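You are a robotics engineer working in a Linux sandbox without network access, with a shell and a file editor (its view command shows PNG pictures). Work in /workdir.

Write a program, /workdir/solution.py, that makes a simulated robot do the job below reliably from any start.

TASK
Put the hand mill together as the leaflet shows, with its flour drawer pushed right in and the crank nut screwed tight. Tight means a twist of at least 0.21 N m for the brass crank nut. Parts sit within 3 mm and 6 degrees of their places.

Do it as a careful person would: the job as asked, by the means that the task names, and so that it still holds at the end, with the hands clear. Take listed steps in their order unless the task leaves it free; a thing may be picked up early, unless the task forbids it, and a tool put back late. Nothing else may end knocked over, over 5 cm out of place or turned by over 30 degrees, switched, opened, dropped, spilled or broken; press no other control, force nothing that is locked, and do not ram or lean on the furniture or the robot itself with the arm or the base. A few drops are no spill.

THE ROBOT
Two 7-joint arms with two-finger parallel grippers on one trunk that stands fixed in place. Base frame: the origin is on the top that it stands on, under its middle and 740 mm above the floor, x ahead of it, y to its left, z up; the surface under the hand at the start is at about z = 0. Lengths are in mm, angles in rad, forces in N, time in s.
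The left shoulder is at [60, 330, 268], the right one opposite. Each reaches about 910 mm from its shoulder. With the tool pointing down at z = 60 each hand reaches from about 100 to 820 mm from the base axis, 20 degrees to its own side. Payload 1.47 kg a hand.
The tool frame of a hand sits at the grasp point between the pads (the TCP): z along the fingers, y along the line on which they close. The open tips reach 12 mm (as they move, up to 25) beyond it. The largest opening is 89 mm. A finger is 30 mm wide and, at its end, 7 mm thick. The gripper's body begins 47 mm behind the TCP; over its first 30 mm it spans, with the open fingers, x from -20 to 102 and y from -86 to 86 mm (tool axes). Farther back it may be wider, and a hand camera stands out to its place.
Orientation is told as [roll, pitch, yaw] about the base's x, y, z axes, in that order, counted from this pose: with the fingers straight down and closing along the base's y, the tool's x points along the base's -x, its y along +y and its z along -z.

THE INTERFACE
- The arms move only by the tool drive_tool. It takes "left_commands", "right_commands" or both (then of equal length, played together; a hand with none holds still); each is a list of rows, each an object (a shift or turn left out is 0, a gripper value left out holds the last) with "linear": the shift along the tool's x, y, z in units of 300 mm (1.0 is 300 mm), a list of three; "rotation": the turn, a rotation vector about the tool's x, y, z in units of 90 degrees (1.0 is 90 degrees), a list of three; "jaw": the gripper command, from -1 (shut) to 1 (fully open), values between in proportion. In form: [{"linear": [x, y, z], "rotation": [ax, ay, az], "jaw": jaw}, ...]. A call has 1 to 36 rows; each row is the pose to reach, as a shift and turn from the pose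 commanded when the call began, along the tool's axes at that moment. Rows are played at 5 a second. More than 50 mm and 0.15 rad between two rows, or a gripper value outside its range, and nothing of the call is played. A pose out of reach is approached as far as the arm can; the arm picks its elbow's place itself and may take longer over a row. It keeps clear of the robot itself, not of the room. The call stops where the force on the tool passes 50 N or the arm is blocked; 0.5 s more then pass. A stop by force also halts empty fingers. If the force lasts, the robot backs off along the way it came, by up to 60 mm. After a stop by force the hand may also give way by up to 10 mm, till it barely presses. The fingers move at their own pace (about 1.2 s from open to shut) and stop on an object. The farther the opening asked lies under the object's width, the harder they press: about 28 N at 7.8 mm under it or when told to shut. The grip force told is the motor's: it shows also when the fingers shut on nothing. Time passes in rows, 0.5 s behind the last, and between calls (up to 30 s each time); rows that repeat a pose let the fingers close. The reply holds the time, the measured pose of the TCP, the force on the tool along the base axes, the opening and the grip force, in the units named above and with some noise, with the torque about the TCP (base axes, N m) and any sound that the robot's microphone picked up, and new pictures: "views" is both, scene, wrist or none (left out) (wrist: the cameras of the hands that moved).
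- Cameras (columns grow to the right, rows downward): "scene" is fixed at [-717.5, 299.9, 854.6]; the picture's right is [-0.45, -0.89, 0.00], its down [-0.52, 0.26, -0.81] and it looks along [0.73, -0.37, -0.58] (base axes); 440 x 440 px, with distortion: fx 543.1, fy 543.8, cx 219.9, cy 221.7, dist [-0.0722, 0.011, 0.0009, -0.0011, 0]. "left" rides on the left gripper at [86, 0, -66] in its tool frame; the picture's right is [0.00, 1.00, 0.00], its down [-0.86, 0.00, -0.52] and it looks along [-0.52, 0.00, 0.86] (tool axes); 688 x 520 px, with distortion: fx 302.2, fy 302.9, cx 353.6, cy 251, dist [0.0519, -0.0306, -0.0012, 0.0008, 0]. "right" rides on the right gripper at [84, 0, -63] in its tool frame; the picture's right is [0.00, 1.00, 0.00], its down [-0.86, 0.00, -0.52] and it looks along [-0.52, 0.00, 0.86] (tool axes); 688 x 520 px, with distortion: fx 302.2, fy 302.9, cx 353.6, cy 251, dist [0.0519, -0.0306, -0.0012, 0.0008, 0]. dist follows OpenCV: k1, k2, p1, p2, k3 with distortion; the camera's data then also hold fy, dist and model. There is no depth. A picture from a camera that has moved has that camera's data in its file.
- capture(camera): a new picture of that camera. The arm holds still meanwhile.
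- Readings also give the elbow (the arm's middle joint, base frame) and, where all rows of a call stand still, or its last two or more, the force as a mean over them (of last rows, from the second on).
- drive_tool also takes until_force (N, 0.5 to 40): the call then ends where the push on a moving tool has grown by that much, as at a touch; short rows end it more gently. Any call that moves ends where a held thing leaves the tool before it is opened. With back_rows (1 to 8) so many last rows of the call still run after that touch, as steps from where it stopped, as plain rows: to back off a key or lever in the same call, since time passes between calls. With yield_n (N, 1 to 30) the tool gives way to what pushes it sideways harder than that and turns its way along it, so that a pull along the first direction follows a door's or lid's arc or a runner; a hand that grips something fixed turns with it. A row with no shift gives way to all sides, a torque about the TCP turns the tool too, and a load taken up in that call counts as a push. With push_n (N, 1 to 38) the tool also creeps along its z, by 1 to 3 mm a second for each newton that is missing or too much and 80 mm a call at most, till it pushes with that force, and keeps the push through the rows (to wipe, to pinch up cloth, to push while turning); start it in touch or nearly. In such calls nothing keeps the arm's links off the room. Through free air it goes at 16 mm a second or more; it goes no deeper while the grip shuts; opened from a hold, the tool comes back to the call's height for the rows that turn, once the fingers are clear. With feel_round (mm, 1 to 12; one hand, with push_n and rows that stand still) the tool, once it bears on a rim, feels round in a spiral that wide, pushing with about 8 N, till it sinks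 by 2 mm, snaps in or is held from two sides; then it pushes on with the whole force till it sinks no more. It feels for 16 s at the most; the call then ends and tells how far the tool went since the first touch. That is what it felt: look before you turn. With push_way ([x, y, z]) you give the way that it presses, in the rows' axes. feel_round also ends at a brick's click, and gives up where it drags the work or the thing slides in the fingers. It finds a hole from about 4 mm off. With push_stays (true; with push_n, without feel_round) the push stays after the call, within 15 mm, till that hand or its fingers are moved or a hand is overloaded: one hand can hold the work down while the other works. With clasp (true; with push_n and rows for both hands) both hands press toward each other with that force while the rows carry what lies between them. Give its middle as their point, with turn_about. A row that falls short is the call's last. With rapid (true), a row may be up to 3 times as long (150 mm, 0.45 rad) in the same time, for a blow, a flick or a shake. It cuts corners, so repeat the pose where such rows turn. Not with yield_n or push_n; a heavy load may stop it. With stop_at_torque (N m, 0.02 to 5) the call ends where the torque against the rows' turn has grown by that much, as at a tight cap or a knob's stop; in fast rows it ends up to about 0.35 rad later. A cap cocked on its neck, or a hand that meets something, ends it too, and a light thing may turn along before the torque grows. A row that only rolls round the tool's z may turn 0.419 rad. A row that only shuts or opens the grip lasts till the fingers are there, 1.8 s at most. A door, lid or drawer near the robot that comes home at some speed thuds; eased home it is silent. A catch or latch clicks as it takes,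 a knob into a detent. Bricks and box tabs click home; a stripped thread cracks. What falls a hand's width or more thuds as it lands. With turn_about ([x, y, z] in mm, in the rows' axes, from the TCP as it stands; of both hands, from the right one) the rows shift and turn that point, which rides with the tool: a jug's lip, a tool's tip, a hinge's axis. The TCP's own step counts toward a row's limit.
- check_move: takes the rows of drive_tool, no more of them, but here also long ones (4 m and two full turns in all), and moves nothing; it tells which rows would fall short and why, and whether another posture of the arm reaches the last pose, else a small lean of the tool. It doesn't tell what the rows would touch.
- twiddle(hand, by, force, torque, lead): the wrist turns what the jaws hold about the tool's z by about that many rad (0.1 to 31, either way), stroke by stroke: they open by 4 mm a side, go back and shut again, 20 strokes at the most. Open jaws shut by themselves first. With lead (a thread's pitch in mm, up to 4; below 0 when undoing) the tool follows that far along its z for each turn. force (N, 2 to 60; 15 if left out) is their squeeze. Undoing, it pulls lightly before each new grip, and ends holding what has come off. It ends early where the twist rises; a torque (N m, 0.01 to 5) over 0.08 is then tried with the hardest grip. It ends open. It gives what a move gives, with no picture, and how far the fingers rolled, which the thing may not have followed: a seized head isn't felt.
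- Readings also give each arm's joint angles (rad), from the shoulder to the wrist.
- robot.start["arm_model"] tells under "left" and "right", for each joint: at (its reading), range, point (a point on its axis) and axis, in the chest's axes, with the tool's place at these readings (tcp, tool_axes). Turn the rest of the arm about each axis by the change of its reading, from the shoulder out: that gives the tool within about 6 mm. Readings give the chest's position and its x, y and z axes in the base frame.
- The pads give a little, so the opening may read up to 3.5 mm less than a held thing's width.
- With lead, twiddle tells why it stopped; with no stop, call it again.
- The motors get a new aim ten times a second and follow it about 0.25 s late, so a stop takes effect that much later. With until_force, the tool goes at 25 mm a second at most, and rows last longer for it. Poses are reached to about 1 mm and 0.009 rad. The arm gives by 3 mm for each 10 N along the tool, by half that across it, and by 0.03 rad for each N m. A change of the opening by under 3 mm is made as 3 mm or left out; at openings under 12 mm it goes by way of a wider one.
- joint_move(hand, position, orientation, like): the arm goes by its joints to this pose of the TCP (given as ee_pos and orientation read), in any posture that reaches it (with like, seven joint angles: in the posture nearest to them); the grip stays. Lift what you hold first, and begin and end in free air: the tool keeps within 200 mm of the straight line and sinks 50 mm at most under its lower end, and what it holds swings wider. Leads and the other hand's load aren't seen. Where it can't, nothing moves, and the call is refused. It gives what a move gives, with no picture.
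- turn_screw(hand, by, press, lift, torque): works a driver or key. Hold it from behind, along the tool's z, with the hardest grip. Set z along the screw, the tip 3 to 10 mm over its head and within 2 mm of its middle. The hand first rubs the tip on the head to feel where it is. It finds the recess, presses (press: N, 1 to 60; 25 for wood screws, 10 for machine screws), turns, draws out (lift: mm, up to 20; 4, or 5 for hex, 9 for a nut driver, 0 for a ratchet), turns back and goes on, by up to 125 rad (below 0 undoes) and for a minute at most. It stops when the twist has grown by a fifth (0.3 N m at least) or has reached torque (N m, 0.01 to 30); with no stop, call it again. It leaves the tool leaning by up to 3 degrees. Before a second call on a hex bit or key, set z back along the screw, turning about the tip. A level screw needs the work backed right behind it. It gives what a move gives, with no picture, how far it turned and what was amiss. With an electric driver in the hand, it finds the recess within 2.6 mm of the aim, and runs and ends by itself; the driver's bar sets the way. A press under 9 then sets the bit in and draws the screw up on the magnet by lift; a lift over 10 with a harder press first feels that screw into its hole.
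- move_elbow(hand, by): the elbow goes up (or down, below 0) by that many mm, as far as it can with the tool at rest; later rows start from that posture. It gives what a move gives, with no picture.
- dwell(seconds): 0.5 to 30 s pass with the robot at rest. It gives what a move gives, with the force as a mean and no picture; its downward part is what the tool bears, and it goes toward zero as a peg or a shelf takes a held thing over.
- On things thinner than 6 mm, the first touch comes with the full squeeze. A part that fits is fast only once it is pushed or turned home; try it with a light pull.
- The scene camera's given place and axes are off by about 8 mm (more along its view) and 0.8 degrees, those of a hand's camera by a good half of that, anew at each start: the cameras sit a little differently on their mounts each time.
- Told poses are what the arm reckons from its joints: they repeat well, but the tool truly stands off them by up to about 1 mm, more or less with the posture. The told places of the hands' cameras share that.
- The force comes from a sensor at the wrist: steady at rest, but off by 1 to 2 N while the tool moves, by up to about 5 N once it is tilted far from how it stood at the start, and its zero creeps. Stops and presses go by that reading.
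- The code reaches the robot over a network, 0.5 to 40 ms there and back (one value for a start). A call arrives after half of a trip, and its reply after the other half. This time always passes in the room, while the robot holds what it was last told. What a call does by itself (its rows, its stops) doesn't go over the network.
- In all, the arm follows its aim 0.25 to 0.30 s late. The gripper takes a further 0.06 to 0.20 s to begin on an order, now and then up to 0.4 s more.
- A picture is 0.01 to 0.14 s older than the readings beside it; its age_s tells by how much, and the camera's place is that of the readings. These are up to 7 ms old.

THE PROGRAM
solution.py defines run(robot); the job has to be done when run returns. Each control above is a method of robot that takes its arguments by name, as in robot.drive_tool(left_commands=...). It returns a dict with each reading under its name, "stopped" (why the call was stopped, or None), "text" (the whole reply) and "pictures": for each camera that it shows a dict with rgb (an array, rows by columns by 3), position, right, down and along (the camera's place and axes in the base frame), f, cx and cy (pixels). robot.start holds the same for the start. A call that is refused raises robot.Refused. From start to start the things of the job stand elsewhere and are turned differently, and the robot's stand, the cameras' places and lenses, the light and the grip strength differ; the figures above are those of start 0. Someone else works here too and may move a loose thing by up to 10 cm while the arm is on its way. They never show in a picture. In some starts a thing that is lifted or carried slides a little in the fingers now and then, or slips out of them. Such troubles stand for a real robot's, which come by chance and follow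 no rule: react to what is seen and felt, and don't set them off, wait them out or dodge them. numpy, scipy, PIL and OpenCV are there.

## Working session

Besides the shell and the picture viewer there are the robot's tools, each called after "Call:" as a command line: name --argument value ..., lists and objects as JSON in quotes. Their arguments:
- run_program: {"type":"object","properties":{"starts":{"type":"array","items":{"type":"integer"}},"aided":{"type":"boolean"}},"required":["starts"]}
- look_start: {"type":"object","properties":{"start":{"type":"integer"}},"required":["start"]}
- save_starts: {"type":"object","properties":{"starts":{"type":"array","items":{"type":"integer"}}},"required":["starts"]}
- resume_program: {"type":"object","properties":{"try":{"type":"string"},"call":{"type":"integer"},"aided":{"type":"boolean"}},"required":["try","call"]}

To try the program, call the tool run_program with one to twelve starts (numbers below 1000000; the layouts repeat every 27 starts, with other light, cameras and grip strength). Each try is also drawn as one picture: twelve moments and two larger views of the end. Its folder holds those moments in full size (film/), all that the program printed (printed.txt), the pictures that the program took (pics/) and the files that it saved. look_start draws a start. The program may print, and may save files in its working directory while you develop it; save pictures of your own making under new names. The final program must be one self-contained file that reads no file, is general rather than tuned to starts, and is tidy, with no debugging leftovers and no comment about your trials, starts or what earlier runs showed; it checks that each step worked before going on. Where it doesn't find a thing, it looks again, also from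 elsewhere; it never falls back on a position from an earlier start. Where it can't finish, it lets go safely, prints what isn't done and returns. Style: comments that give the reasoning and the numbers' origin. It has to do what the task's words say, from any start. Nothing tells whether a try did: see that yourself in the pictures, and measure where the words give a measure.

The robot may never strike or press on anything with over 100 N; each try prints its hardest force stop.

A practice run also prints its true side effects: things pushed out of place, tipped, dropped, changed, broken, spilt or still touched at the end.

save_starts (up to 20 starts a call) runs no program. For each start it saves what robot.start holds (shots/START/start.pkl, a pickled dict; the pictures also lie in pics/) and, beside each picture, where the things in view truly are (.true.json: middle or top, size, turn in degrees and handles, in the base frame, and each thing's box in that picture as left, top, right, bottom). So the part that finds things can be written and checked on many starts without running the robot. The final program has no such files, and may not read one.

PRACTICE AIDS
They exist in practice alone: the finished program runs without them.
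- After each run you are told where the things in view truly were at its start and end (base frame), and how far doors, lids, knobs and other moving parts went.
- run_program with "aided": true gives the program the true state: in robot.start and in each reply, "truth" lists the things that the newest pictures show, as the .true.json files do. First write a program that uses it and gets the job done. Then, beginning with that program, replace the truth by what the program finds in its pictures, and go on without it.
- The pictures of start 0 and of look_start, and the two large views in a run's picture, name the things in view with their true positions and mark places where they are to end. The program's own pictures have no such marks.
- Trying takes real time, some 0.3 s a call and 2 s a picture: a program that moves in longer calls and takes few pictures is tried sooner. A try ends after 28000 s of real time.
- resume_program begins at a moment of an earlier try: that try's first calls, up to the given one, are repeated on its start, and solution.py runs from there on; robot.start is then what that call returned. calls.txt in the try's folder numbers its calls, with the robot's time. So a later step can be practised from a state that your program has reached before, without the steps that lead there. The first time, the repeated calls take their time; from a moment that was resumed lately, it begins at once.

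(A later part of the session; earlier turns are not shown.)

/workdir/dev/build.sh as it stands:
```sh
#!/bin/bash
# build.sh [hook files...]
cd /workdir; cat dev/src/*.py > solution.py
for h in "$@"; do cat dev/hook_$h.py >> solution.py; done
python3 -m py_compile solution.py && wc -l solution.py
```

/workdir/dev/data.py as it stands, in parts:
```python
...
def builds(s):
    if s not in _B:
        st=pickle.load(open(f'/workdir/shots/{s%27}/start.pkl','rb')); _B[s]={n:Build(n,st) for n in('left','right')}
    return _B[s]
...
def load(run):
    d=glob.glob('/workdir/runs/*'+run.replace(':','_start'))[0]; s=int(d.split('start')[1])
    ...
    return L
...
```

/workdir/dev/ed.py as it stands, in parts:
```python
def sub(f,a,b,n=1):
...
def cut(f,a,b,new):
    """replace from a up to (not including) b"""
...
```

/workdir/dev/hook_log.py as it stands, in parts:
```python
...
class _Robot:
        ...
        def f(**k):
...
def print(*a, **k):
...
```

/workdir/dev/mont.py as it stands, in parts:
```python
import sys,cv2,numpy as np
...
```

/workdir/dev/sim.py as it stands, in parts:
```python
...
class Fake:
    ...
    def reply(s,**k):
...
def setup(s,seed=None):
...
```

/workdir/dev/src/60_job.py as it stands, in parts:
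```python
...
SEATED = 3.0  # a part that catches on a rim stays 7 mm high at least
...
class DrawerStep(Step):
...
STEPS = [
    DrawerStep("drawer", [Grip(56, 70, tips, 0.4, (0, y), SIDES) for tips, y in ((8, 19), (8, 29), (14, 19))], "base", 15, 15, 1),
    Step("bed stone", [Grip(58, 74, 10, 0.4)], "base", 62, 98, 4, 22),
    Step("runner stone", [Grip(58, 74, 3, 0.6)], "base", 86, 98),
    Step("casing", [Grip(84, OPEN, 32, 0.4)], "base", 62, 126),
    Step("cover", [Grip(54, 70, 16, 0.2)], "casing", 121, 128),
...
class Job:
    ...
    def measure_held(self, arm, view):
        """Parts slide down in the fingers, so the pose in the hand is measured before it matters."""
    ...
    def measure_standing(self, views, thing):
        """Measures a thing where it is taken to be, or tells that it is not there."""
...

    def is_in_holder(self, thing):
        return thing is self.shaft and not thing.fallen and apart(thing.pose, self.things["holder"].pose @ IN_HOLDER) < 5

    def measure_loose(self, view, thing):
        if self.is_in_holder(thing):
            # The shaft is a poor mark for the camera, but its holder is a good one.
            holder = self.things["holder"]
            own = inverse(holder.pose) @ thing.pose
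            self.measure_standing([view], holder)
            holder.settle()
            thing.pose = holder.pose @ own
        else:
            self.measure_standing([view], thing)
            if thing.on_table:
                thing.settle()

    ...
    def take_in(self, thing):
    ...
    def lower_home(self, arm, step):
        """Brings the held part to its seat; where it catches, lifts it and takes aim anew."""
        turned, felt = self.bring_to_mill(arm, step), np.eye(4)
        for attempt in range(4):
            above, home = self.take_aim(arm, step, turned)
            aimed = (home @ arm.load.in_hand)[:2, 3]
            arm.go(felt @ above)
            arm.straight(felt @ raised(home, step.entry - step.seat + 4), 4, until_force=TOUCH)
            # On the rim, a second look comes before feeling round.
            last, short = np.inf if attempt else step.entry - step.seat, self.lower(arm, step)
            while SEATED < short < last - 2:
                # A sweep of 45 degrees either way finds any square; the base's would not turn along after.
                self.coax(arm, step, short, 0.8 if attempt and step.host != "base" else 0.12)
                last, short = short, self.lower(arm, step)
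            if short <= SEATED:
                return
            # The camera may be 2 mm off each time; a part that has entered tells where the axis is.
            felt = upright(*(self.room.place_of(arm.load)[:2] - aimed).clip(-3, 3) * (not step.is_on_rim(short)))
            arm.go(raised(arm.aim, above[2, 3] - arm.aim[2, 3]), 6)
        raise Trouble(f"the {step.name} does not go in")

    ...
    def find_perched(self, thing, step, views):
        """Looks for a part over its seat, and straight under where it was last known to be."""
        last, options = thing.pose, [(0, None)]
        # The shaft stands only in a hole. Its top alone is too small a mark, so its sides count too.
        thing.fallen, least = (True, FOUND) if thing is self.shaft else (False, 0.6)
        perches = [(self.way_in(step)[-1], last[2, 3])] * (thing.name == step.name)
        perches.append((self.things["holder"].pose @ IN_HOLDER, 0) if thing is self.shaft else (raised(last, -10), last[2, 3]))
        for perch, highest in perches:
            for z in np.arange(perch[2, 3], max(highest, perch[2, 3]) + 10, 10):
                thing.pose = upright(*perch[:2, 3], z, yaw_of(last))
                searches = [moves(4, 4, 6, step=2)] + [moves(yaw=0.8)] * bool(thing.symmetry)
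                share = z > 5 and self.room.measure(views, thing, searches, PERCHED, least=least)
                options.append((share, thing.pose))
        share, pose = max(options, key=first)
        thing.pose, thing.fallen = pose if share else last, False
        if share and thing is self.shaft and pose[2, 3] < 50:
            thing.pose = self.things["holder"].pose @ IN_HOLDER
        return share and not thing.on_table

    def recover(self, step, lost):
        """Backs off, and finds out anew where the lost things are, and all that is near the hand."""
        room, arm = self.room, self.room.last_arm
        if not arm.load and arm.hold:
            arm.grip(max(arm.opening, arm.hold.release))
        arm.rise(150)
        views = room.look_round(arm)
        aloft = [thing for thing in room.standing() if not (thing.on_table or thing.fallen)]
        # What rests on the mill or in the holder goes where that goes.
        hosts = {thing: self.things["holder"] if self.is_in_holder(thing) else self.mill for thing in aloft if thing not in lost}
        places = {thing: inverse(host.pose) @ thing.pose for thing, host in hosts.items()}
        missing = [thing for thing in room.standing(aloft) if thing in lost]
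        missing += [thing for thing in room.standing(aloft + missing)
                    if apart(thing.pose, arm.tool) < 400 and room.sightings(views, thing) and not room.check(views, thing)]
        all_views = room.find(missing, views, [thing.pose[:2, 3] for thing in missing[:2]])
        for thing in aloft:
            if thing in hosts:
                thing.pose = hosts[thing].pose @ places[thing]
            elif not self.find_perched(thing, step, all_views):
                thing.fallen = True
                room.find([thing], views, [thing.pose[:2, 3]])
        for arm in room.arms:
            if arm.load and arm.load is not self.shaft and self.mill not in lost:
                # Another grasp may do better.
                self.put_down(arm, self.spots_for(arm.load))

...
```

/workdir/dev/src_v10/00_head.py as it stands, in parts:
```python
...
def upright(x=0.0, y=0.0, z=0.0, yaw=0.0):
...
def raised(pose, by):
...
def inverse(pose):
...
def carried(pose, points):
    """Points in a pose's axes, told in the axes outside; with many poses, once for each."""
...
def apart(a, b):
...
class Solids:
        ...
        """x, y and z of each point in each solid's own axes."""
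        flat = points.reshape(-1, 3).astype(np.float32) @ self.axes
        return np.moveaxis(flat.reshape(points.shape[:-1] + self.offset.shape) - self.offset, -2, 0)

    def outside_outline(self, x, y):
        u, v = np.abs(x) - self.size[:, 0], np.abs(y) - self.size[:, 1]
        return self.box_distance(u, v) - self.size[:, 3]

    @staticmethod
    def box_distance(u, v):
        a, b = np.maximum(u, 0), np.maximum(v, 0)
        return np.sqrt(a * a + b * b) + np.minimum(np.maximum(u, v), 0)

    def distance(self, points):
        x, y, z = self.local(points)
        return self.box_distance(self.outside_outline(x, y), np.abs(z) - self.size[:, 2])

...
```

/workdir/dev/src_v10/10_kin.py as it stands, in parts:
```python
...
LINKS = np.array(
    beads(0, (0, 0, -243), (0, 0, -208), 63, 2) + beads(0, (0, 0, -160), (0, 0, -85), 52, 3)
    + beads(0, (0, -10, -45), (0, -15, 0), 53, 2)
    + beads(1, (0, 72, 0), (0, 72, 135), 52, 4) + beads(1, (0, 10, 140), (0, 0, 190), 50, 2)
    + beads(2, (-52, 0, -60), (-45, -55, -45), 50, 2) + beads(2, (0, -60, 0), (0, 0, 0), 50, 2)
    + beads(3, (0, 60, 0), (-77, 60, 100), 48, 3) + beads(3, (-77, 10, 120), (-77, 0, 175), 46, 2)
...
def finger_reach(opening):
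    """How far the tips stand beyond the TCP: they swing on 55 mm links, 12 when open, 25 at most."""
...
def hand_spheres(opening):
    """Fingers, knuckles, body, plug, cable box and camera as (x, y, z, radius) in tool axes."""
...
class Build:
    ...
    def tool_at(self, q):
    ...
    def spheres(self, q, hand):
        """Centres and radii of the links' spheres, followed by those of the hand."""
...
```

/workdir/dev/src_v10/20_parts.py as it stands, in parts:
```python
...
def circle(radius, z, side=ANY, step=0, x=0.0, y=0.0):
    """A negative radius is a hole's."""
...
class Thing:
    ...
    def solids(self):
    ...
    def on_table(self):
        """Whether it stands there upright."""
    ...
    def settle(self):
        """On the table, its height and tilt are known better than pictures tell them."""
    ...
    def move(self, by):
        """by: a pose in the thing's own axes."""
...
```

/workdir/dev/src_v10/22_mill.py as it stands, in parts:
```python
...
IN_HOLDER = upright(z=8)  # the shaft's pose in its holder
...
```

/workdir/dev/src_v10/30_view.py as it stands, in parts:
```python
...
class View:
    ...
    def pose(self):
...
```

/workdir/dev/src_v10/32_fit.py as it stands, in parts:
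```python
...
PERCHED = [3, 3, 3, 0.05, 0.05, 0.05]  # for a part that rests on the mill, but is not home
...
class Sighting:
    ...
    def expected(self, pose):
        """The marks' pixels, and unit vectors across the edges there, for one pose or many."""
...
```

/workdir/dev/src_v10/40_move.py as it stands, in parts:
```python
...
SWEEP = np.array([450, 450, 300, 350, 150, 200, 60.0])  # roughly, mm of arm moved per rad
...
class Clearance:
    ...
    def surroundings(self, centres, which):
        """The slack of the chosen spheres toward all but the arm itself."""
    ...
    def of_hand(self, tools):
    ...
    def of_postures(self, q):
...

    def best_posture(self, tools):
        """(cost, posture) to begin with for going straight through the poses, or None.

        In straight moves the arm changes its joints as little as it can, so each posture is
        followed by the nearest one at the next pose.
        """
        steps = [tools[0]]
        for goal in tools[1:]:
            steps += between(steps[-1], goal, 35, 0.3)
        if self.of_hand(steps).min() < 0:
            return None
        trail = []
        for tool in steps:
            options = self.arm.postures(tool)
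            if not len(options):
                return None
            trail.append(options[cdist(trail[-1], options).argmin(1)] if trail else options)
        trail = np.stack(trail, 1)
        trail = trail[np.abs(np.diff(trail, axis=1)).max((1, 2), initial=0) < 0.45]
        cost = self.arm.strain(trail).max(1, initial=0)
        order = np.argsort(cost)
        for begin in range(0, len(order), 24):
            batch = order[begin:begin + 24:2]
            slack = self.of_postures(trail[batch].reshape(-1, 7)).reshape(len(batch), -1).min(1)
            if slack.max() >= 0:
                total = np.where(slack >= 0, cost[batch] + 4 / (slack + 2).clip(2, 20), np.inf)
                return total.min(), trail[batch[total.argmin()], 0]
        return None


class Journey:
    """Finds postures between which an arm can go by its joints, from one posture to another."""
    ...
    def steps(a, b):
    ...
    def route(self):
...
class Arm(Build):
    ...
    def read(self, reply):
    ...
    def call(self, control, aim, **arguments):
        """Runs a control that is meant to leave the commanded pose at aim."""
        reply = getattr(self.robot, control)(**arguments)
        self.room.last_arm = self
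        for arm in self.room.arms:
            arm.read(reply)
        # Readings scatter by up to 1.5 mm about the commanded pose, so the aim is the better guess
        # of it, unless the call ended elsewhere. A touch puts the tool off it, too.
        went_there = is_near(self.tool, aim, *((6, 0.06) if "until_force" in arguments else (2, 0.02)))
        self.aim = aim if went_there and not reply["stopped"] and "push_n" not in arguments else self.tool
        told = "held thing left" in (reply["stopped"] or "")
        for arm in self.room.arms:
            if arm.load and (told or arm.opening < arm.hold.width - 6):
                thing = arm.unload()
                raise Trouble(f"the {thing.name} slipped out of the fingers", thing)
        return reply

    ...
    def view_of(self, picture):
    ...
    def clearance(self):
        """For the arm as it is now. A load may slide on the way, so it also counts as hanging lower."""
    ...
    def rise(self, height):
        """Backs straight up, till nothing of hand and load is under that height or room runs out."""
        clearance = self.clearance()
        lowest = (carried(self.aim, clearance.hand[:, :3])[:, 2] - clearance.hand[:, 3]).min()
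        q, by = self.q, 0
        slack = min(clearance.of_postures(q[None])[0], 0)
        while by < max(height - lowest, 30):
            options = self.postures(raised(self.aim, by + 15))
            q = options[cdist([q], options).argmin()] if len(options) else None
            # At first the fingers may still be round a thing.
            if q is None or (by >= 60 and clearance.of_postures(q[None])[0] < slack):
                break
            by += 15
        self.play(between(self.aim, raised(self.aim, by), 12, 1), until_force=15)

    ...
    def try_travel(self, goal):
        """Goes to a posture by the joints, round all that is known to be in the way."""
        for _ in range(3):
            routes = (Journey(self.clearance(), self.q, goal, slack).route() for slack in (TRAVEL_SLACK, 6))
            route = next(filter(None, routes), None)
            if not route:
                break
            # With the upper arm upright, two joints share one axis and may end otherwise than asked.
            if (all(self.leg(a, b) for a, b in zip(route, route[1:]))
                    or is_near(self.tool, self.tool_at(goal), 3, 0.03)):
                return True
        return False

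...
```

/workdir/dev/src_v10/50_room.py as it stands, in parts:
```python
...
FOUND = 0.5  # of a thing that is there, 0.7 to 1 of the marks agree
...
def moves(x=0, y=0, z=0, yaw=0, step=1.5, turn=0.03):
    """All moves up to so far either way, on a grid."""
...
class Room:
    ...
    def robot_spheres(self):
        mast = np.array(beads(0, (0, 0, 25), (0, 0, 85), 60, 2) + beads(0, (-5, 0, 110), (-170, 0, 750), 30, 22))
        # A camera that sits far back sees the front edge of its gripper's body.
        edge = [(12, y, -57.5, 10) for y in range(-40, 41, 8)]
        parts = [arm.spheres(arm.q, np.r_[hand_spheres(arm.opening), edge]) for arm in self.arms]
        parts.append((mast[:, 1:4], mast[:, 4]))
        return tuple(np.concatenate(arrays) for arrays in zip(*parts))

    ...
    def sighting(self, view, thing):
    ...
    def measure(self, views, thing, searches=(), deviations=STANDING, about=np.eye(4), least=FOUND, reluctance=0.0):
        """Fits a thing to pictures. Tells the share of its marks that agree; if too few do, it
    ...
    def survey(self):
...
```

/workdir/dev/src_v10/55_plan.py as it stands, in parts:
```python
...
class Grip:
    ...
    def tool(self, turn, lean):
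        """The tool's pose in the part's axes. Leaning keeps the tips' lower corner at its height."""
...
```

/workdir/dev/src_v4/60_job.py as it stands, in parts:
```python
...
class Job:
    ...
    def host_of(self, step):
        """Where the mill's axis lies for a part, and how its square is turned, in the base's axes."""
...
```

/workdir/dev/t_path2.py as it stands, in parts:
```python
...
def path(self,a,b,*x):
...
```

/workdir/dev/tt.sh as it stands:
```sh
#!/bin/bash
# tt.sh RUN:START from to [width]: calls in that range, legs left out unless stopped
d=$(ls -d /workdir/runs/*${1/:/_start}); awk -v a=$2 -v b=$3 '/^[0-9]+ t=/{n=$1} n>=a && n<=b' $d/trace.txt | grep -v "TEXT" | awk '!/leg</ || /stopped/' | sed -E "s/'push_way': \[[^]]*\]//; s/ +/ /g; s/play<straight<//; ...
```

```bash
cd /workdir/dev; ./build.sh log >/dev/null; cat common.py | head -20; cat > t_thru.py <<'EOF'
from sim import *
L=load('039:122'); e=[x for x in L if x['call']==84][0]
job,rb,TP=setup(14); room=job.room; room.survey()
for n,p in e['poses'].items(): room.things[n].pose=p
room.things['drawer'].pose=job.mill.pose@DrawerStep.HOME; job.take_in(room.things['drawer'])
for a in room.arms: rb.q[a.name]=e['q'][a.name]; rb.w[a.name]=e['opening'][a.name]
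for a in room.arms: a.read(rb.reply())
arm=room.arms[1]; c=arm.clearance()
print(arm.q, c.of_postures(arm.q[None]), c.of_postures(arm.home[None]), c.of_hand([arm.tool]))
centres,_=arm.spheres(arm.q[None],c.hand); d=c.solids.distance(centres)-c.allowance; d=d[0]; d[:5]=99; i,j=np.unravel_index(d.argmin(),d.shape); print('solid',d.min(),i,len(LINKS),j,centres[0,i],c.radius[i])
for sl in (15,6):
    J=Journey(c,arm.q,arm.home,sl); r=J.route(); print([arm.tool_at(q)[:3,3].round() for q in r])
    for a,b in zip(r,r[1:]): q=J.steps(a,b); print(c.of_postures(q).round()); print(np.array([arm.tool_at(x)[:3,3] for x in q[::3]]).round())
EOF
OMP_NUM_THREADS=1 python3 t_thru.py
```

```text
import sys,glob,pickle,json,time,os; sys.path.insert(0,'/workdir/dev')
exec(''.join(open(f).read() for f in sorted(glob.glob('/workdir/dev/'+os.environ.get('SRC','src')+'/*.py'))))
from mont import mont
np.set_printoptions(suppress=True,linewidth=200,precision=2)
class FakeRobot:
    def __init__(s,start): s.start=start
def truth_of(s):
    T={}
    for c in ('scene','left','right'):
        for t in json.load(open(f'/workdir/shots/{s%27}/pics/000_{c}.true.json'))['things']: T[t['name']]=t
    return T
def tool_of(d,n): return pose_of(d[n+'_ee_pos'],Rotation.from_euler('xyz',d[n+'_orientation']).as_matrix())@DOWN
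def view_of(d,mounts,n=None,bare=False):
    n=n or list(d['pictures'])[0]
    tool=tool_of(d,n); h=hand_spheres(d[n+'_grip_width'])
    if bare: h=h[:0]
    return View(d['pictures'][n],tool,mounts[n],(carried(tool,h[:,:3]),h[:,3]))
def draw(sightings,scale=3,pad=25,gain=1.0):
    v=sightings[0].view
    px=np.concatenate([s.expected(s.pose)[0] for s in sightings if len(s.edges)] or [np.array([[344,260.]])])
[-0.27  0.61 -1.42  2.19  0.52  0.9   1.16] [-18.13] [159.9] [42.43]
solid 42.429775 51 30 5 [  18.87 -143.04  106.  ] 4.0
[array([  12., -134.,  129.]), array([523., 306., 148.]), array([ 80., 692., 243.]), array([-127.,  552.,  335.])]
[-18. -18. -16. -12.  -7. -12. -11.   1.  -1.   2.   4.  10.  26.  41.  57.  57.  51.  47.  48.  51.  55.  58.  59.  60.  62.  64.  66.  69.  71.  74.  77.  81.  85.  88.  92.  97. 101. 106. 111.
 116. 121.]
[[  12. -134.  129.]
 [  64. -131.  114.]
 [ 117. -122.  102.]
 [ 169. -108.   93.]
 [ 221.  -88.   87.]
 [ 270.  -63.   83.]
 [ 317.  -33.   82.]
 [ 361.    2.   84.]
 [ 401.   42.   89.]
 [ 436.   85.   95.]
 [ 466.  132.  104.]
 [ 490.  182.  116.]
 [ 508.  234.  129.]
 [ 521.  288.  143.]]
[121. 123. 126. 128. 130. 133. 135. 137. 140. 142. 144. 147. 149. 152. 154. 156. 159. 160. 160. 160. 160. 160. 160. 160. 160. 160. 160. 160. 160. 160. 160. 160. 160. 160. 160. 160. 160. 160. 160.
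 160. 160. 159. 159.]
[[523. 306. 148.]
 [516. 360. 155.]
 [503. 413. 162.]
 [484. 462. 169.]
 [460. 508. 176.]
 [431. 549. 184.]
 [398. 585. 191.]
 [362. 617. 198.]
 [323. 643. 205.]
 [283. 664. 211.]
 [242. 680. 218.]
 [200. 690. 224.]
 [159. 695. 231.]
 [119. 696. 237.]
 [ 80. 692. 243.]]
[159. 159. 160. 160. 160. 160. 160. 160. 160. 160. 160. 159. 159. 159. 160. 160. 160. 160. 160. 160. 160. 160. 160. 160. 160.]
[[  80.  692.  243.]
 [  47.  685.  255.]
 [  14.  675.  268.]
 [ -16.  661.  280.]
 [ -44.  644.  291.]
 [ -69.  624.  303.]
 [ -92.  602.  314.]
 [-111.  578.  325.]
 [-127.  552.  335.]]
[array([  12., -134.,  129.]), array([261., 172.,  60.]), array([250., 676., 276.]), array([-127.,  552.,  335.])]
[-18. -17. -15. -10.  -4.   2.   3.  -1.  -2.   0.  -1.   2.   7.  15.  25.  36.  45.  43.  41.  34.  27.  24.  23.  15.   9.   5.   3.   0.   1.   5.  12.  19.  27.  32.]
[[  12. -134.  129.]
 [  54. -117.  114.]
 [  94.  -96.  102.]
 [ 129.  -72.   91.]
 [ 161.  -44.   82.]
 [ 188.  -15.   75.]
 [ 211.   16.   69.]
 [ 230.   48.   64.]
 [ 244.   81.   61.]
 [ 253.  112.   60.]
 [ 259.  143.   59.]
 [ 261.  172.   60.]]
[ 32.  33.  34.  36.  38.  40.  42.  44.  47.  50.  53.  56.  60.  63.  67.  71.  76.  80.  85.  90.  95. 100. 106. 112. 117. 124. 130. 136. 143. 150. 157. 160. 160. 160. 160. 160. 160. 160. 160.
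 160. 160. 160. 160.]
[[261. 172.  60.]
 [291. 199.  65.]
 [317. 230.  71.]
 [339. 264.  79.]
 [357. 301.  89.]
 [370. 341. 101.]
 [378. 381. 115.]
 [381. 423. 130.]
 [378. 465. 147.]
 [370. 506. 165.]
 [356. 546. 185.]
 [337. 584. 206.]
 [312. 618. 229.]
 [283. 649. 252.]
 [250. 676. 276.]]
[160. 160. 160. 160. 160. 160. 160. 160. 160. 160. 160. 160. 160. 160. 160. 160. 160. 160. 160. 160. 160. 160. 160. 160. 160. 160. 160. 160. 160. 160. 160. 160. 160. 160. 160. 160.]
[[ 250.  676.  276.]
 [ 210.  686.  283.]
 [ 170.  691.  290.]
 [ 130.  692.  296.]
 [  91.  688.  302.]
 [  54.  681.  308.]
 [  19.  669.  313.]
 [ -14.  654.  318.]
 [ -43.  636.  323.]
 [ -70.  616.  327.]
 [ -94.  593.  330.]
 [-115.  569.  333.]]
```

```bash
cd /workdir/dev; python3 - <<'EOF'
import glob,cv2,pickle,numpy as np
ims=[]
for run,calls in (('039_start120',(219,228,233)),('039_start121',(350,569,578)),('039_start126',())):
    d='/workdir/runs/'+run; L=pickle.load(open(d+'/log.pkl','rb')); fs=sorted(glob.glob(d+'/pics/*.png'),key=lambda f:int(f.split('/')[-1].split('_')[0]))[3:]
    for c in calls:
        k=[i for i,e in enumerate(L) if e['call']>=c][0]; e=L[k]
        t=[t for t in e['truth'] if 'drive' in t['name']]
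        print(run,c,e['call'],e['where'],e['tool'][:3,3].round(1),t and t[0]['centre'], t and round(e['tool'][2,3]-(t[0]['centre'][2]-72),1))
        ims.append(cv2.resize(cv2.imread(fs[k])[100:400,250:460],None,fx=1.6,fy=1.6,interpolation=cv2.INTER_CUBIC))
cv2.imwrite('v.png',np.vstack([np.hstack(ims[:3]),np.hstack(ims[3:])]))
EOF
grep -n "def finger_reach" -A8 src/*.py | cut -d- -f2- | head -12
```

```text
039_start120 219 219 pick [ 661.6 -241.8  192.4] [663.0, -242.0, 122.0] 142.4
039_start120 228 228 take_aim [375.4 -67.8 351.9] [376.0, -67.0, 281.0] 142.9
039_start120 233 233 lower [376.8 -68.  252.7] [377.0, -68.0, 182.0] 142.7
039_start121 350 350 pick [ 562.8 -365.5  192.9] [564.0, -365.0, 116.0] 148.9
039_start121 569 569 pick [ 336.  -147.5  316.4] [330.0, -150.0, 255.0] 133.4
039_start121 578 578 take_aim [ 330.5 -148.   356.2] [317.0, -163.0, 290.0] 138.2
src/10_kin.py:37:def finger_reach(opening):
38-    """How far the tips stand beyond the TCP: they swing on 55 mm links, 12 when open, 25 at most."""
39-    return np.sqrt(55.0 ** 2 - (opening / 2 - 8.9) ** 2) - 30.0
40-
41-
42-def hand_spheres(opening):
43-    """Fingers, knuckles, body, plug, cable box and camera as (x, y, z, radius) in tool axes."""
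44-    tip, pad = finger_reach(opening), opening / 2
45-    half = [(x, pad + 3.5, tip - 4, 4) for x in (-11, -4, 4, 11)]
```

View /workdir/dev/v.png

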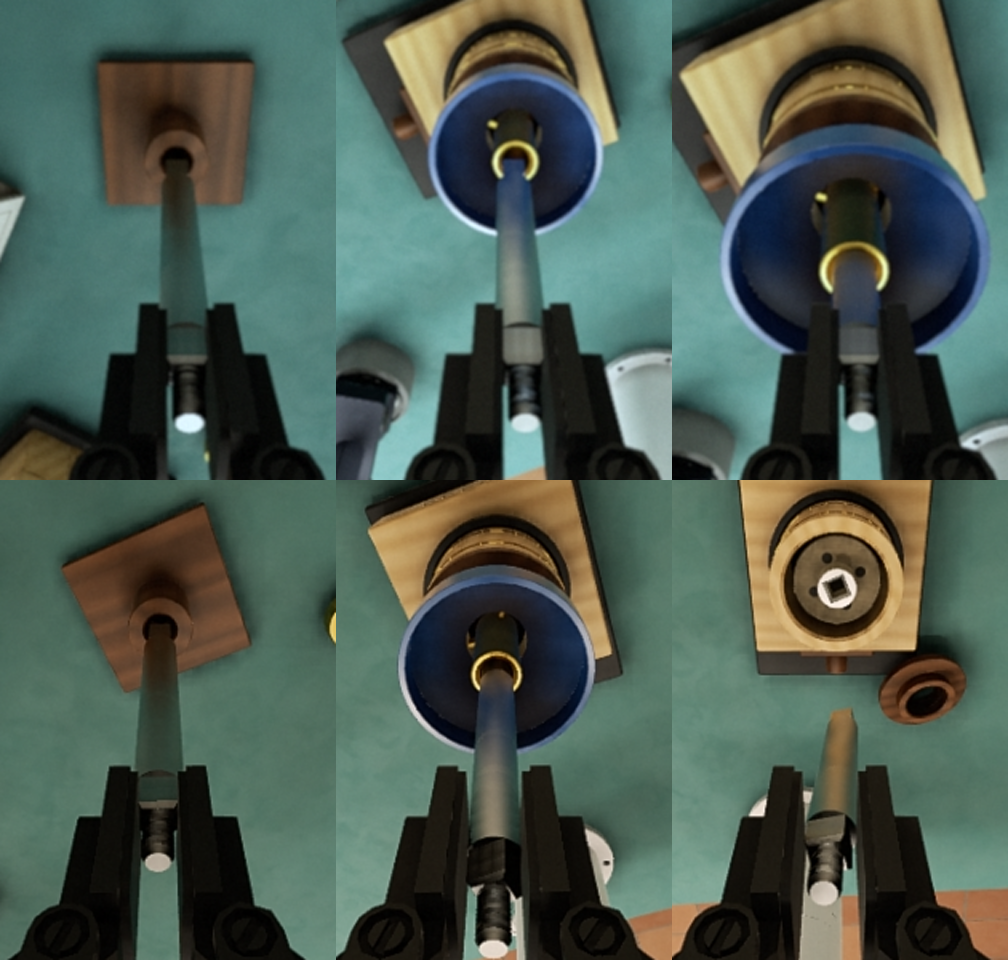

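```bash
cd /workdir/dev; sed -n 42,62p src/10_kin.py; grep -n "def draw_robot" -A32 src/30_view.py; sed -n 1,75p src/32_fit.py
```

```text
def hand_spheres(opening):
    """Fingers, knuckles, body, plug, cable box and camera as (x, y, z, radius) in tool axes."""
    tip, pad = finger_reach(opening), opening / 2
    half = [(x, pad + 3.5, tip - 4, 4) for x in (-11, -4, 4, 11)]
    half += [(x, pad + 6.5, tip - back, 7) for x in (-9, 0, 9) for back in (14, 27, 40)]
    half += [(0, pad + 14, tip - 58, 15), (0, pad + 30, tip - 77, 15), (0, pad / 2 + 40, -80, 14)]
    half += [(0, 12, -70, 23), (0, 34, -70, 23), (0, 24, -100, 30), (0, 18, -135, 35),
             (0, 42, -165, 14)]
    middle = [(87, 0, -71, 21), (92, 0, -88, 21), (68, 0, -103, 11), (48, 0, -119, 11),
              (-38, 0, -98, 22), (-38, 0, -114, 22)]
    return np.array(half + [(x, -y, z, r) for x, y, z, r in half] + middle, float)


class Build:
    """One arm's kinematics."""

    def __init__(self, name, start):
        model = start["arm_model"][name]
        self.name = name
        self.shoulder = np.add(start["chest position"], model["point"][0])
        self.mirror = np.sign(model["axis"][0][2])
84:    def draw_robot(self):
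85-        """For each pixel, how far the robot's own parts let the camera see."""
86-        self.sight = np.full(self.smooth.shape[:2], 1e4, np.float32)
87-        centres, radii = self.robot_spheres
88-        local = carried(inverse(self.pose), centres)
89-        distance = np.linalg.norm(local, axis=1)
90-        angles = np.linspace(0, 2 * np.pi, 14, endpoint=False)[:, None]
91-        for k in np.argsort(-distance):
92-            radius = radii[k] + 2.5
93-            if local[k, 2] > 10 and distance[k] > radius + 25:
94-                u = np.cross(local[k], [0.01, 1, 0])
95-                v = np.cross(local[k], u)
96-                rim = np.cos(angles) * u / np.linalg.norm(u) + np.sin(angles) * v / np.linalg.norm(v)
97-                rim = local[k] + rim * radius / np.sqrt(1 - (radius / distance[k]) ** 2)
98-                pixels = rim[:, :2] / np.maximum(rim[:, 2:], 5) * self.focal + self.middle
99-                cv2.fillConvexPoly(self.sight, cv2.convexHull(pixels.round().astype(np.int32)),
100-                                   float(distance[k] - radius))
101-        cv2.rectangle(self.sight, (0, 0), (self.smooth.shape[1] - 1, self.smooth.shape[0] - 1), 0, 7)
102-
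103-    def shows(self, points, pixels):
104-        """Which points lie in the picture and not behind the robot."""
105-        nearest = self.sample(self.sight, np.round(pixels))
106-        return nearest > np.linalg.norm(points - self.pose[:3, 3], axis=-1)
107-
108-
109-def grid_points(xs, ys, z):
110-    return np.stack(np.broadcast_arrays(xs[:, None], ys, float(z)), -1)
111-
112-
113-def seen_table(views):
114-    """Points (x, y) at which the pictures show bare table."""
115-    xs, ys = np.arange(-300, 1300, 6.0), np.arange(-1200, 1200, 6.0)
116-    points = grid_points(xs, ys, 0)


# ---------------------------------------------------------------------------------------------
# Measuring: fitting the things' edges to pictures
# ---------------------------------------------------------------------------------------------

def play_of(deviations, about=np.eye(4)):
    """How far a fit may move a thing: the inverse covariance of small moves in the thing's axes.

    deviations: of the shift and the rotation vector, counted at the pose about.
    """
    turn = about[:3, :3].T
    change = np.kron(np.eye(2), turn)
    change[:3, 3:] = turn @ np.cross(about[:3, 3], np.eye(3))
    return change.T @ np.diag(np.array(deviations, float) ** -2) @ change


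STANDING = [50, 50, 0.8, 0.002, 0.002, 0.05]  # in z, the told poses are true to about 1 mm
LYING = [50, 50, 0.8, 0.02, 0.02, 0.05]
PERCHED = [3, 3, 3, 0.05, 0.05, 0.05]  # for a part that rests on the mill, but is not home
RIGID = play_of([0.2, 0.2, 0.2, 0.002, 0.002, 0.002])
NO_TURN = np.diag([0, 0, 0, 0, 0, 1e8])  # a round thing's turn cannot be seen
MOUNT = play_of([5, 5, 10, 0.01, 0.01, 0.01])  # the task's figures for the hands' cameras


class Sighting:
    """One thing in one picture: which of its edges should show, and where they do."""

    def __init__(self, view, thing, others=()):
        """others: further solids that may stand in the line of sight."""
        self.view, self.thing = view, thing
        pose, eye = self.pose, view.pose[:3, 3]
        edges = thing.edges_from(carried(inverse(pose), eye))
        points = carried(pose, edges[:, :3])
        to_eye = (eye - points) / np.linalg.norm(eye - points, axis=1, keepdims=True)
        facing = (edges[:, 3:6] @ pose[:3, :3].T * to_eye).sum(1)
        side = edges[:, 9]
        use = (side == ANY) | (side * facing > 0.03)
        use &= view.shows(points, view.project(points))
        if use.any():
            use[use] = ~Solids(placed(pose, thing.solids) + list(others)).hide(points[use], eye)
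        self.edges = edges[use]

    @property
    def pose(self):
        return self.view.tool @ self.thing.in_hand if self.thing.held else self.thing.pose

    def expected(self, pose):
        """The marks' pixels, and unit vectors across the edges there, for one pose or many."""
        places, out, along = np.split(self.edges[:, :9], 3, axis=1)
        pixels, ahead, outside = (self.view.project(carried(pose, points))
                                  for points in (places, places + 0.2 * along, places + 0.2 * out))
        across = (ahead - pixels)[..., ::-1] * [1, -1]
        across *= np.sign((across * (outside - pixels)).sum(-1, keepdims=True))
        return pixels, across / np.maximum(np.linalg.norm(across, axis=-1, keepdims=True), 1e-9)

    def contrast(self, pixels, across, offsets):
        """The change of colour per pixel across the edges, at offsets from the marks."""
        across = across[..., None, :]
        places = pixels[..., None, :] + offsets[:, None] * across
        slope = self.view.sample(self.view.smooth, places + 0.5 * across, cv2.BORDER_REPLICATE)
        slope -= self.view.sample(self.view.smooth, places - 0.5 * across, cv2.BORDER_REPLICATE)
        right_way = self.edges[:, 10, None] * slope.sum(-1) >= 0
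        return np.sqrt((slope ** 2).mean(-1)) * right_way

    def strength(self, poses):
        """For each pose, how many marks the picture would clearly show."""
        contrast = self.contrast(*self.expected(poses), np.array([-1.0, 0.0, 1.0]))
        return np.tanh(contrast.max(-1) / 14).sum(-1)

    def find(self, reach):
        """Looks for each mark up to reach pixels to either side of where it should be."""
        pixels, self.across = self.expected(self.pose)
        offsets = np.arange(-reach - 0.5, reach + 0.6, 0.5)
        contrast = self.contrast(pixels, self.across, offsets)
```

```bash
cd /workdir/dev; d=$(ls -d /workdir/runs/033*start15); grep -A14 -m1 "plan shaft" $d/trace.txt | grep -v "leg<" | sed -E "s/ +/ /g" | cut -c1-250; ./tt.sh 039:121 550 559 260; grep -n "55[5-8] t=" /workdir/runs/039_start121/trace.txt | cut -c1-330; grep -n "surroundings\|of_hand\|of_postures\|\.rise(" src/*.py sim*.py | cut -c1-140
```

```text
# plan shaft (np.float64(1.1), 'right', np.float64(0.0), array([-0.06, 0.61, -0.05, 1.29, 0.03, 1.24, -0.31])) False
391 t=696.4 r play<grip<pick<_pick2 1 aim [ 310.3 -262.4 242.5] off [-0.3 -0.1 0.2] [0. 0. 0.] F [-0.2 -0.1 -0.6] M [ 0.01 -0.04 0. ] w 34.6 
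# m check holder 0.82 [-2.2 1.2 -0.4] [ 0. -0. 0.]
395 t=701.2 r play<straight<go<close_on 1 aim [ 691.6 -387.7 193. ] off [-0.4 -0.1 -0.1] [-0. -2. -4.] F [-0.3 -0.1 -0.5] M [ 0.01 -0.06 0.01] w 34.6 
396 t=704.9 r play<straight<close_on<pick 16 {'until_force': 5.0} aim [ 691.6 -387.7 133. ] off [-0.1 -0.8 0.2] [-0. -2. -4.] F [-0.3 -0.1 -0.4] M [ 0.01 -0.08 0.01] w 34.6 
397 t=706.3 r play<grip<close_on<pick 1 aim [ 691.6 -387.7 133. ] off [-0.2 -0.8 0.2] [-0. -2. -4.] F [-0.4 0. -0.3] M [ 0. -0.07 0.01] w 14.4 
398 t=707.9 r play<straight<go<pick 8 aim [ 691.6 -387.7 193. ] off [-0.4 -0.9 20.5] [-0. -2. -4.] F [-0.1 -0.1 -2.4] M [ 0. -0.04 0.01] w 7.2 stopped in row 6 (right hand): the held thing left the tool; the commanded pose is now the measured one 
# TROUBLE shaft the shaft slipped out of the fingers
399 t=709.1 r play<grip<recover<_recover2 1 aim [ 691. -386.9 172.5] off [ 0.4 0.2 -0.7] [0. 0. 0.] F [-0.2 -0.2 -0.7] M [ 0.01 -0.06 0.01] w 22.7 
400 t=711.6 r play<rise<recover<_recover2 3 {'until_force': 15} aim [ 691. -386.9 202.5] off [ 0.2 -0.2 0.6] [0. 0. 0.] F [-0.4 -0.2 -0.8] M [ 0.03 -0.08 0.01] w 22.7 
# m check holder 0.74 [ 0.8 -0.7 -0.2] [ 0. -0. -0.]
# m check nut 1.0 [ 0.4 -0.2 0. ] [ 0. 0. -0.]
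# m check base 0.92 [-0.4 -0.4 -1.1] [-0. -0. 0.]
# TROUBLE shaft the shaft slipped out of the fingers
559 r play<grip<recover<_recover2 1 aim [ 330.9 -150.3 351.2] off [ 0. -0.6 -0. ] [-3. -3. 2.] F [-0.1 -0.2 0.8] M [ 0.03 -0.01 -0.02] w 22.8 
664:556 t=987.8 r leg<look_round<recover<_recover2 0  aim [ 333.6 -151.   381.4] off [-0.2  0.1  0.2] [1. 1. 2.] F [ 0.1  0.5 -2.1] M [-0.06  0.04  0.  ] w 10.0  
666:558 t=992.1 r leg<<genexpr><try_travel<bring 0  aim [ 330.9 -150.3  351.2] off [-0.  -0.6  0.1] [-3. -3.  2.] F [ 0.  -0.4 -1. ] M [ 0.05  0.   -0.01] w 7.6  
src/40_move.py:71:    def surroundings(self, centres, which):
src/40_move.py:81:    def of_hand(self, tools):
src/40_move.py:83:        return self.surroundings(centres, slice(len(LINKS), None))
src/40_move.py:85:    def of_postures(self, q):
src/40_move.py:87:        slack = self.surroundings(centres[:, self.moving], self.moving)
src/40_move.py:103:        if self.of_hand(steps).min() < 0:
src/40_move.py:117:            slack = self.of_postures(trail[batch].reshape(-1, 7)).reshape(len(batch), -1).min(1)
src/40_move.py:130:        self.end_slack = clearance.of_postures(self.ends)
src/40_move.py:136:        return self.clearance.of_postures(q) - asked
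src/40_move.py:307:        slack = min(clearance.of_postures(q[None])[0], 0)
src/40_move.py:312:            if q is None or (by >= 60 and clearance.of_postures(q[None])[0] < slack):
src/50_room.py:247:                if clearance.of_postures(turning).min() > TRAVEL_SLACK:
src/50_room.py:256:            if abs(arm.q[6] - turn) < 0.1 or (clearance.of_postures(np.linspace(arm.q, goal, 20)).min() > 5
src/50_room.py:295:            if clearance.of_postures(arm.home[None])[0] > TRAVEL_SLACK:
src/60_job.py:182:        return len(arm.postures(tool)) and clearance.of_postures(turning(arm.posture_near(posture, tool))).min() > 0
src/60_job.py:196:            # It mirrors its surroundings and shows only its top, which tells nothing about a nod.
src/60_job.py:666:        arm.rise(150)
src/60_job.py:693:                arm.rise(150)
```

```bash
cd /workdir/dev; cat > e.py <<'EOF'
from ed import *
cut('40_move', '    def surroundings(self, centres, which):', '    def best_posture(self, tools):', '''    def surroundings(self, centres, which):
        """The chosen spheres' slacks toward each solid, the table, each wall and the other arm."""
        grown = self.grown[which, None]
        to_other = (cdist(centres.reshape(-1, 3), self.other) - self.other_radius).min(1)
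        slacks = [self.solids.distance(centres) - self.allowance[which],
                  centres[..., 2:] - self.on_table[which, None],
                  -(centres[..., :2] @ self.walls[:, :2].T + self.walls[:, 2]) - grown - 15,
                  to_other.reshape(len(centres), -1, 1) - grown - 8]
        return [each.min(1) for each in slacks]

    def of_hand(self, tools):
        centres = np.array([carried(tool, self.hand[:, :3]) for tool in tools])
        return np.hstack(self.surroundings(centres, slice(len(LINKS), None))).min(1)

    def is_among_things(self, tool):
        """Whether the hand or its load reaches into anything that stands in the room."""
        return self.surroundings(carried(tool, self.hand[None, :, :3]), slice(len(LINKS), None))[0].min() < -2

    def slacks(self, q):
        """A row for each posture, with a column for each thing that the arm might touch."""
        centres, _ = self.arm.spheres(q, self.hand)
        slacks = self.surroundings(centres[:, self.moving], self.moving)
        for far, near, margin in self.own_pairs:
            gaps = np.linalg.norm(centres[:, far, None] - centres[:, None, near], axis=-1)
            gaps -= self.radius[far, None] + self.radius[near] + margin
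            slacks.append(gaps.min((1, 2))[:, None])
        return np.hstack(slacks)

    def of_postures(self, q):
        return self.slacks(q).min(1)

''')
cut('40_move', '        self.end_slack = clearance.of_postures(self.ends)', '    @staticmethod', '''        # An end that lies within one thing's margin is no excuse for entering another's.
        slacks = clearance.slacks(self.ends)
        self.end_slacks = np.minimum(slacks, slacks.min(1, keepdims=True).clip(0))

    def spare(self, q):
        """The slack asked for tapers toward the ends, which may lie close to things."""
        near = cdist(q * SWEEP, self.ends * SWEEP)[..., None]
        asked = np.minimum((self.end_slacks - 0.5 + 0.002 * self.slack * near).min(1), self.slack)
        return (self.clearance.slacks(q) - asked).min(1)

''')
sub('40_move', '''        """Backs straight up, till nothing of hand and load is under that height or room runs out."""
''', '''        """Backs straight up, till hand and load are out of things and over that height, or room runs out."""
''')
sub('40_move', '''        while by < max(height - lowest, 30):
''', '''        while by < max(height - lowest, 30) or (by < 150 and clearance.is_among_things(raised(self.aim, by))):
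''')
sub('40_move', '''        for _ in range(3):
            routes = (Journey''', '''        if self.clearance().is_among_things(self.aim):
            self.rise(0)
        for _ in range(3):
            routes = (Journey''')
sub('40_move', '''            if arm.load and (told or arm.opening < arm.hold.width - 6):
''', '''            # A shaft that slides may be caught again by its square, or by its 7 mm stud.
            if arm.load and (arm.opening < 5 if arm.load.name == "shaft" else told or arm.opening < arm.hold.width - 6):
''')
sub('50_room', '''        parts = [arm.spheres(arm.q, np.r_[hand_spheres(arm.opening), edge]) for arm in self.arms]
''', '''        # The spheres bulge out of the pads, and would hide the thin shaft between them.
        parts = [arm.spheres(arm.q, np.r_[hand_spheres(max(arm.opening, 19 * bool(arm.load))), edge]) for arm in self.arms]
''')
sub('60_job', '''            # It mirrors its surroundings and shows only its top, which tells nothing about a nod.
''', '''            # The opening tells if it has slid so far that the fingers hold its square or its stud.
            at_least = np.select([arm.opening < 8.7, arm.opening < 12], [131, 119])
            thing.move(upright(z=min(0, inverse(thing.in_hand)[2, 3] - finger_reach(arm.opening) - at_least)))
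            # It mirrors its surroundings and shows only its top, which tells nothing about a nod.
''')
cut('60_job', '    def is_in_holder(self, thing):', '        else:\n            self.measure_standing([view], thing)', '''    def host_of(self, thing):
        """What a part rests on that is neither fallen nor on the table."""
        holder = self.things["holder"]
        return holder if apart(thing.pose, holder.pose @ IN_HOLDER) < 5 else self.mill

    def measure_loose(self, view, thing):
        if thing is self.shaft and not thing.fallen:
            # The shaft is a poor mark for the camera, but what it stands in is a good one.
            host = self.host_of(thing)
            own = inverse(host.pose) @ thing.pose
            self.measure_standing([view], host)
            host.settle()
            thing.pose = host.pose @ own
''')
sub('60_job', '''        hosts = {thing: self.things["holder"] if self.is_in_holder(thing) else self.mill for thing in aloft if thing not in lost}
''', '''        hosts = {thing: self.host_of(thing) for thing in aloft if thing not in lost}
''')
sub('60_job', '''            if short <= SEATED:
                return
''', '''            # Deep in its bush the shaft stands by itself, and can be measured and taken anew.
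            if short <= SEATED or (attempt and arm.load is self.shaft and short < 50):
                return
''')
sub('60_job', '''        thing.fallen, least = (True, FOUND) if thing is self.shaft else (False, 0.6)
''', '''        thing.fallen, least, play = (True, FOUND, 1) if thing is self.shaft else (False, 0.6, 3)
''')
sub('60_job', '''                searches = [moves(4, 4, 6, step=2)] + [moves(yaw=0.8)] * bool(thing.symmetry)
                share = z > 5 and self.room.measure(views, thing, searches, PERCHED, least=least)
''', '''                searches = [moves(play + 1, play + 1, 6, step=2)] + [moves(yaw=0.8)] * bool(thing.symmetry)
                share = z > 5 and self.room.measure(views, thing, searches, [play, play] + PERCHED[2:], least=least)
''')
EOF
python3 e.py; grep -n "is_in_holder" src/*.py; grep -n "^def carried" -A4 src/00_head.py; grep -n "class Solids" -A45 src/00_head.py | head -60; OMP_NUM_THREADS=1 python3 t_thru.py 2>&1 | grep array
```

```text
76:def carried(pose, points):
77-    """Points in a pose's axes, told in the axes outside; with many poses, once for each."""
78-    if pose.ndim > 2:
79-        return points @ pose[:, :3, :3].transpose(0, 2, 1) + pose[:, None, :3, 3]
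80-    return points @ pose[:3, :3].T + pose[:3, 3]
126:class Solids:
127-    """Solids stacked in arrays, for testing many points or rays at once."""
128-
129-    def __init__(self, solids):
130-        poses = np.array([pose for pose, _ in solids])
131-        self.size = np.array([size for _, size in solids], np.float32)
132-        self.axes = poses[:, :3, :3].transpose(1, 2, 0).reshape(3, -1).astype(np.float32)
133-        self.offset = np.einsum("mi,mij->jm", poses[:, :3, 3], poses[:, :3, :3]).astype(np.float32)
134-
135-    def local(self, points):
136-        """x, y and z of each point in each solid's own axes."""
137-        flat = points.reshape(-1, 3).astype(np.float32) @ self.axes
138-        return np.moveaxis(flat.reshape(points.shape[:-1] + self.offset.shape) - self.offset, -2, 0)
139-
140-    def outside_outline(self, x, y):
141-        u, v = np.abs(x) - self.size[:, 0], np.abs(y) - self.size[:, 1]
142-        return self.box_distance(u, v) - self.size[:, 3]
143-
144-    @staticmethod
145-    def box_distance(u, v):
146-        a, b = np.maximum(u, 0), np.maximum(v, 0)
147-        return np.sqrt(a * a + b * b) + np.minimum(np.maximum(u, v), 0)
148-
149-    def distance(self, points):
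150-        x, y, z = self.local(points)
151-        return self.box_distance(self.outside_outline(x, y), np.abs(z) - self.size[:, 2])
152-
153-    def hide(self, points, eye):
154-        """Which points lie behind a solid. The first 3 mm of a ray are left out, so that a
155-        solid does not hide its own edges; the rest has to miss each outline by 0.3 mm."""
156-        way = eye - points
157-        way /= np.linalg.norm(way, axis=1, keepdims=True)
158-        start = self.local(points + 3 * way)
159-        step = self.local(eye)[:, None] - start
160-        with np.errstate(divide="ignore", invalid="ignore"):
161-            ends = (np.array([-1, 1])[:, None, None] * self.size[:, 2] - start[2]) / step[2]
162-            nearest = -(start[:2] * step[:2]).sum(0) / (step[:2] ** 2).sum(0)
163-        enter, leave = np.maximum(ends.min(0), 0), np.minimum(ends.max(0), 1)
164-        # Only the stretch of the ray near the solid needs testing.
165-        span = (self.size[:, :2].sum(1) + 1) / np.maximum(np.hypot(step[0], step[1]), 1)
166-        along = np.clip(nearest + np.linspace(-1, 1, 21)[:, None, None] * span, enter, leave)
167-        gap = self.outside_outline(start[0] + along * step[0], start[1] + along * step[1]).min(0)
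168-        return ((enter < leave) & (gap < 0.3)).any(1)
[array([  12., -134.,  129.]), array([223., 364., 161.]), array([-127.,  552.,  335.])]
[array([  12., -134.,  129.]), array([233., 209., 135.]), array([368., 541., 265.]), array([-127.,  552.,  335.])]
```

```bash
cd /workdir/dev; cat > t_slid.py <<'EOF'
from sim import *
runs=[os.path.basename(d).replace('_start',':') for d in sorted(glob.glob('/workdir/runs/03[789]*')) if os.path.exists(d+'/log.pkl') and '038_start117' not in d]
job,rb,TP=setup(14); room=job.room; del room.measure, room.sightings
for run in runs:
    L=load(run); out=[]
    es=[e for e in L if e['load'] and e['load'][0]=='shaft' and e['where'] in('pick','take_aim','lower')][:4]
    for e in es:
        B=builds(e['s'])
        for a in room.arms:
            a.__dict__.update(B[a.name].__dict__); a.q=e['q'][a.name]; a.opening=e['opening'][a.name]; a.load=None; a.tool=a.tool_at(a.q)
        arm=[a for a in room.arms if a.name==e['arm']][0]; arm.tool=e['tool']; arm.camera=e['camera']; arm.mount=e['mount']; arm.hold=STEPS[6].grips[0]
        for t in room.things.values(): t.pose=None
        sh=job.shaft; arm.load=sh; sh.in_hand=es[0]['load'][1].copy()
        t=[t for t in e['truth'] if 'drive' in t['name']]
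        v=arm.view_of(dict(e['pic'],rgb=cv2.imread(e['file'])[...,::-1]))
        sh_=[]; m=room.measure; room.measure=lambda *a,**k: sh_.append(m(*a,**k))
        job.measure_held(arm,v); del room.measure
        z=(arm.tool@sh.in_hand)[2,3]
        out.append(f"{sh_[0]:.2f}/{(z-(t[0]['centre'][2]-72)) if t else np.nan:.1f}")
    print(run,arm.opening,*out)
EOF
OMP_NUM_THREADS=1 python3 t_slid.py
```

```text
037:15 14.4 1.00/-0.0 1.00/0.4 1.00/-1.4
037:17 14.4 0.82/-0.1 0.88/-0.3 0.71/-1.2 0.65/-1.3
037:21 14.4 0.71/-2.7 0.71/-1.1 0.71/-1.3
037:25 14.4 0.88/-0.3 1.00/0.5 1.00/-0.4
037:26 14.4 0.71/-2.2 0.71/-1.9 0.71/-2.5
037:5 14.4 0.71/-1.0 0.82/0.0 0.76/-0.6
038:108 14.4 0.71/-1.9 0.71/-1.9 0.71/-2.3
038:109 14.4 0.88/1.0 1.00/0.6 1.00/-0.1
038:110 14.4 0.65/-0.5 0.71/-1.0 0.00/-0.3
038:111 14.4 0.71/-1.4 0.76/-1.7 0.76/-1.6 0.71/-2.0
038:112 14.4 0.71/-1.2 0.82/-1.1 0.71/-1.5 0.71/-1.3
038:114 14.4 0.72/-1.2 0.72/-1.9 0.72/-2.4
038:115 14.4 1.00/-0.2 1.00/0.0 1.00/-0.4 1.00/-0.8
038:116 14.3 0.71/-1.4 0.71/-1.3 0.00/0.1
038:118 14.4 0.53/-1.8 0.00/0.3 0.00/-0.4
038:119 14.4 1.00/0.6 1.00/-0.1 0.76/-0.5 1.00/-0.4
039:117 14.4 0.94/-2.4 0.94/-1.4 0.94/-2.4
039:120 10.1 0.53/-1.0 0.65/-0.5 0.65/-1.1 0.65/-1.0
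039:121 10.0 0.76/-1.0 0.94/-0.4 0.82/-1.2 0.76/-1.5
039:122 14.5 0.76/-1.6 0.65/-4.0 0.59/-5.1 0.71/-5.2
039:124 14.4 0.71/-0.5 0.65/-0.3 0.53/-2.0
039:126 14.3 1.00/1.8 1.00/1.5 1.00/0.6
```

```bash
cd /workdir/dev; sed -n 18,40p common.py; python3 - <<'EOF'
s=open('t_slid.py').read()
s=s.replace("runs=[","ims=[]\nruns=sys.argv[1:] or [").replace("        z=(arm.tool","""        if sys.argv[1:] and e in es[:2]:
            S=room.sighting(v,sh); px=S.expected(S.pose)[0]; c=px.mean(0).round().astype(int); im=cv2.resize(cv2.imread(e['file'])[c[1]-55:c[1]+40,c[0]-30:c[0]+30],None,fx=4,fy=4,interpolation=cv2.INTER_CUBIC)
            for p in (px-c+[30,55]+.5)*4-.5: cv2.circle(im,tuple(p.round().astype(int)),1,(0,0,255),-1)
            ims.append(im)
        z=(arm.tool""").replace("e in es[:2]","any(e is x for x in es[:2])")+"if ims: cv2.imwrite('v.png',np.vstack([np.hstack(ims[0::2]),np.hstack(ims[1::2])]))\n"
open('t_slid.py','w').write(s)
EOF
OMP_NUM_THREADS=1 python3 t_slid.py 039:122 039:124 038:118 037:21 039:126
```

```text
def draw(sightings,scale=3,pad=25,gain=1.0):
    v=sightings[0].view
    px=np.concatenate([s.expected(s.pose)[0] for s in sightings if len(s.edges)] or [np.array([[344,260.]])])
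    x0,y0=np.maximum(px.min(0)-pad,0).astype(int); x1,y1=(px.max(0)+pad).astype(int)
    im=np.clip(v.smooth[y0:y1,x0:x1,::-1]*gain,0,255).astype(np.uint8)
    if scale>20: scale=scale/max(im.shape[:2])
    im=cv2.resize(im,None,fx=scale,fy=scale,interpolation=cv2.INTER_CUBIC)
    for s in sightings:
        if not len(s.edges): continue
        p,_=s.expected(s.pose)
        ok=(np.abs(s.misses()[0])<1)&(s.weight>0.1) if hasattr(s,'found') else np.zeros(len(p),bool)
        for q,o in zip(p,ok):
            cv2.circle(im,tuple((((q-[x0,y0]+0.5)*scale-0.5)*16).round().astype(int)),20,(0,255,0) if o else (255,0,255),-1,cv2.LINE_AA,4)
    return im
def finger_fit(views):
    import copy
    v=copy.copy(views[0]); v.smooth=np.max([w.smooth for w in views],0); v.rgb=v.smooth; v.sight=np.full_like(v.sight,1e4)
    f=open_fingers(); s=Sighting(v,f)
    q=fit([s],{f:RIGID},reaches=(40,25,12,6,3),calibrate=True)
    return s,q
def rectify(v,pose,z,half,res=0.2,cx=0,cy=0,grid=10,gain=1):
    xs=np.arange(-half,half,res)
    P=grid_points(xs+cx,xs+cy,z).transpose(1,0,2)[::-1]
039:122 14.5 0.76/-1.6 0.65/-4.0 0.59/-5.1 0.71/-5.2
039:124 14.4 0.71/-0.5 0.65/-0.3 0.53/-2.0
038:118 14.4 0.53/-1.8 0.00/0.3 0.00/-0.4
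037:21 14.4 0.71/-2.7 0.71/-1.1 0.71/-1.3
039:126 14.3 1.00/1.8 1.00/1.5 1.00/0.6
```

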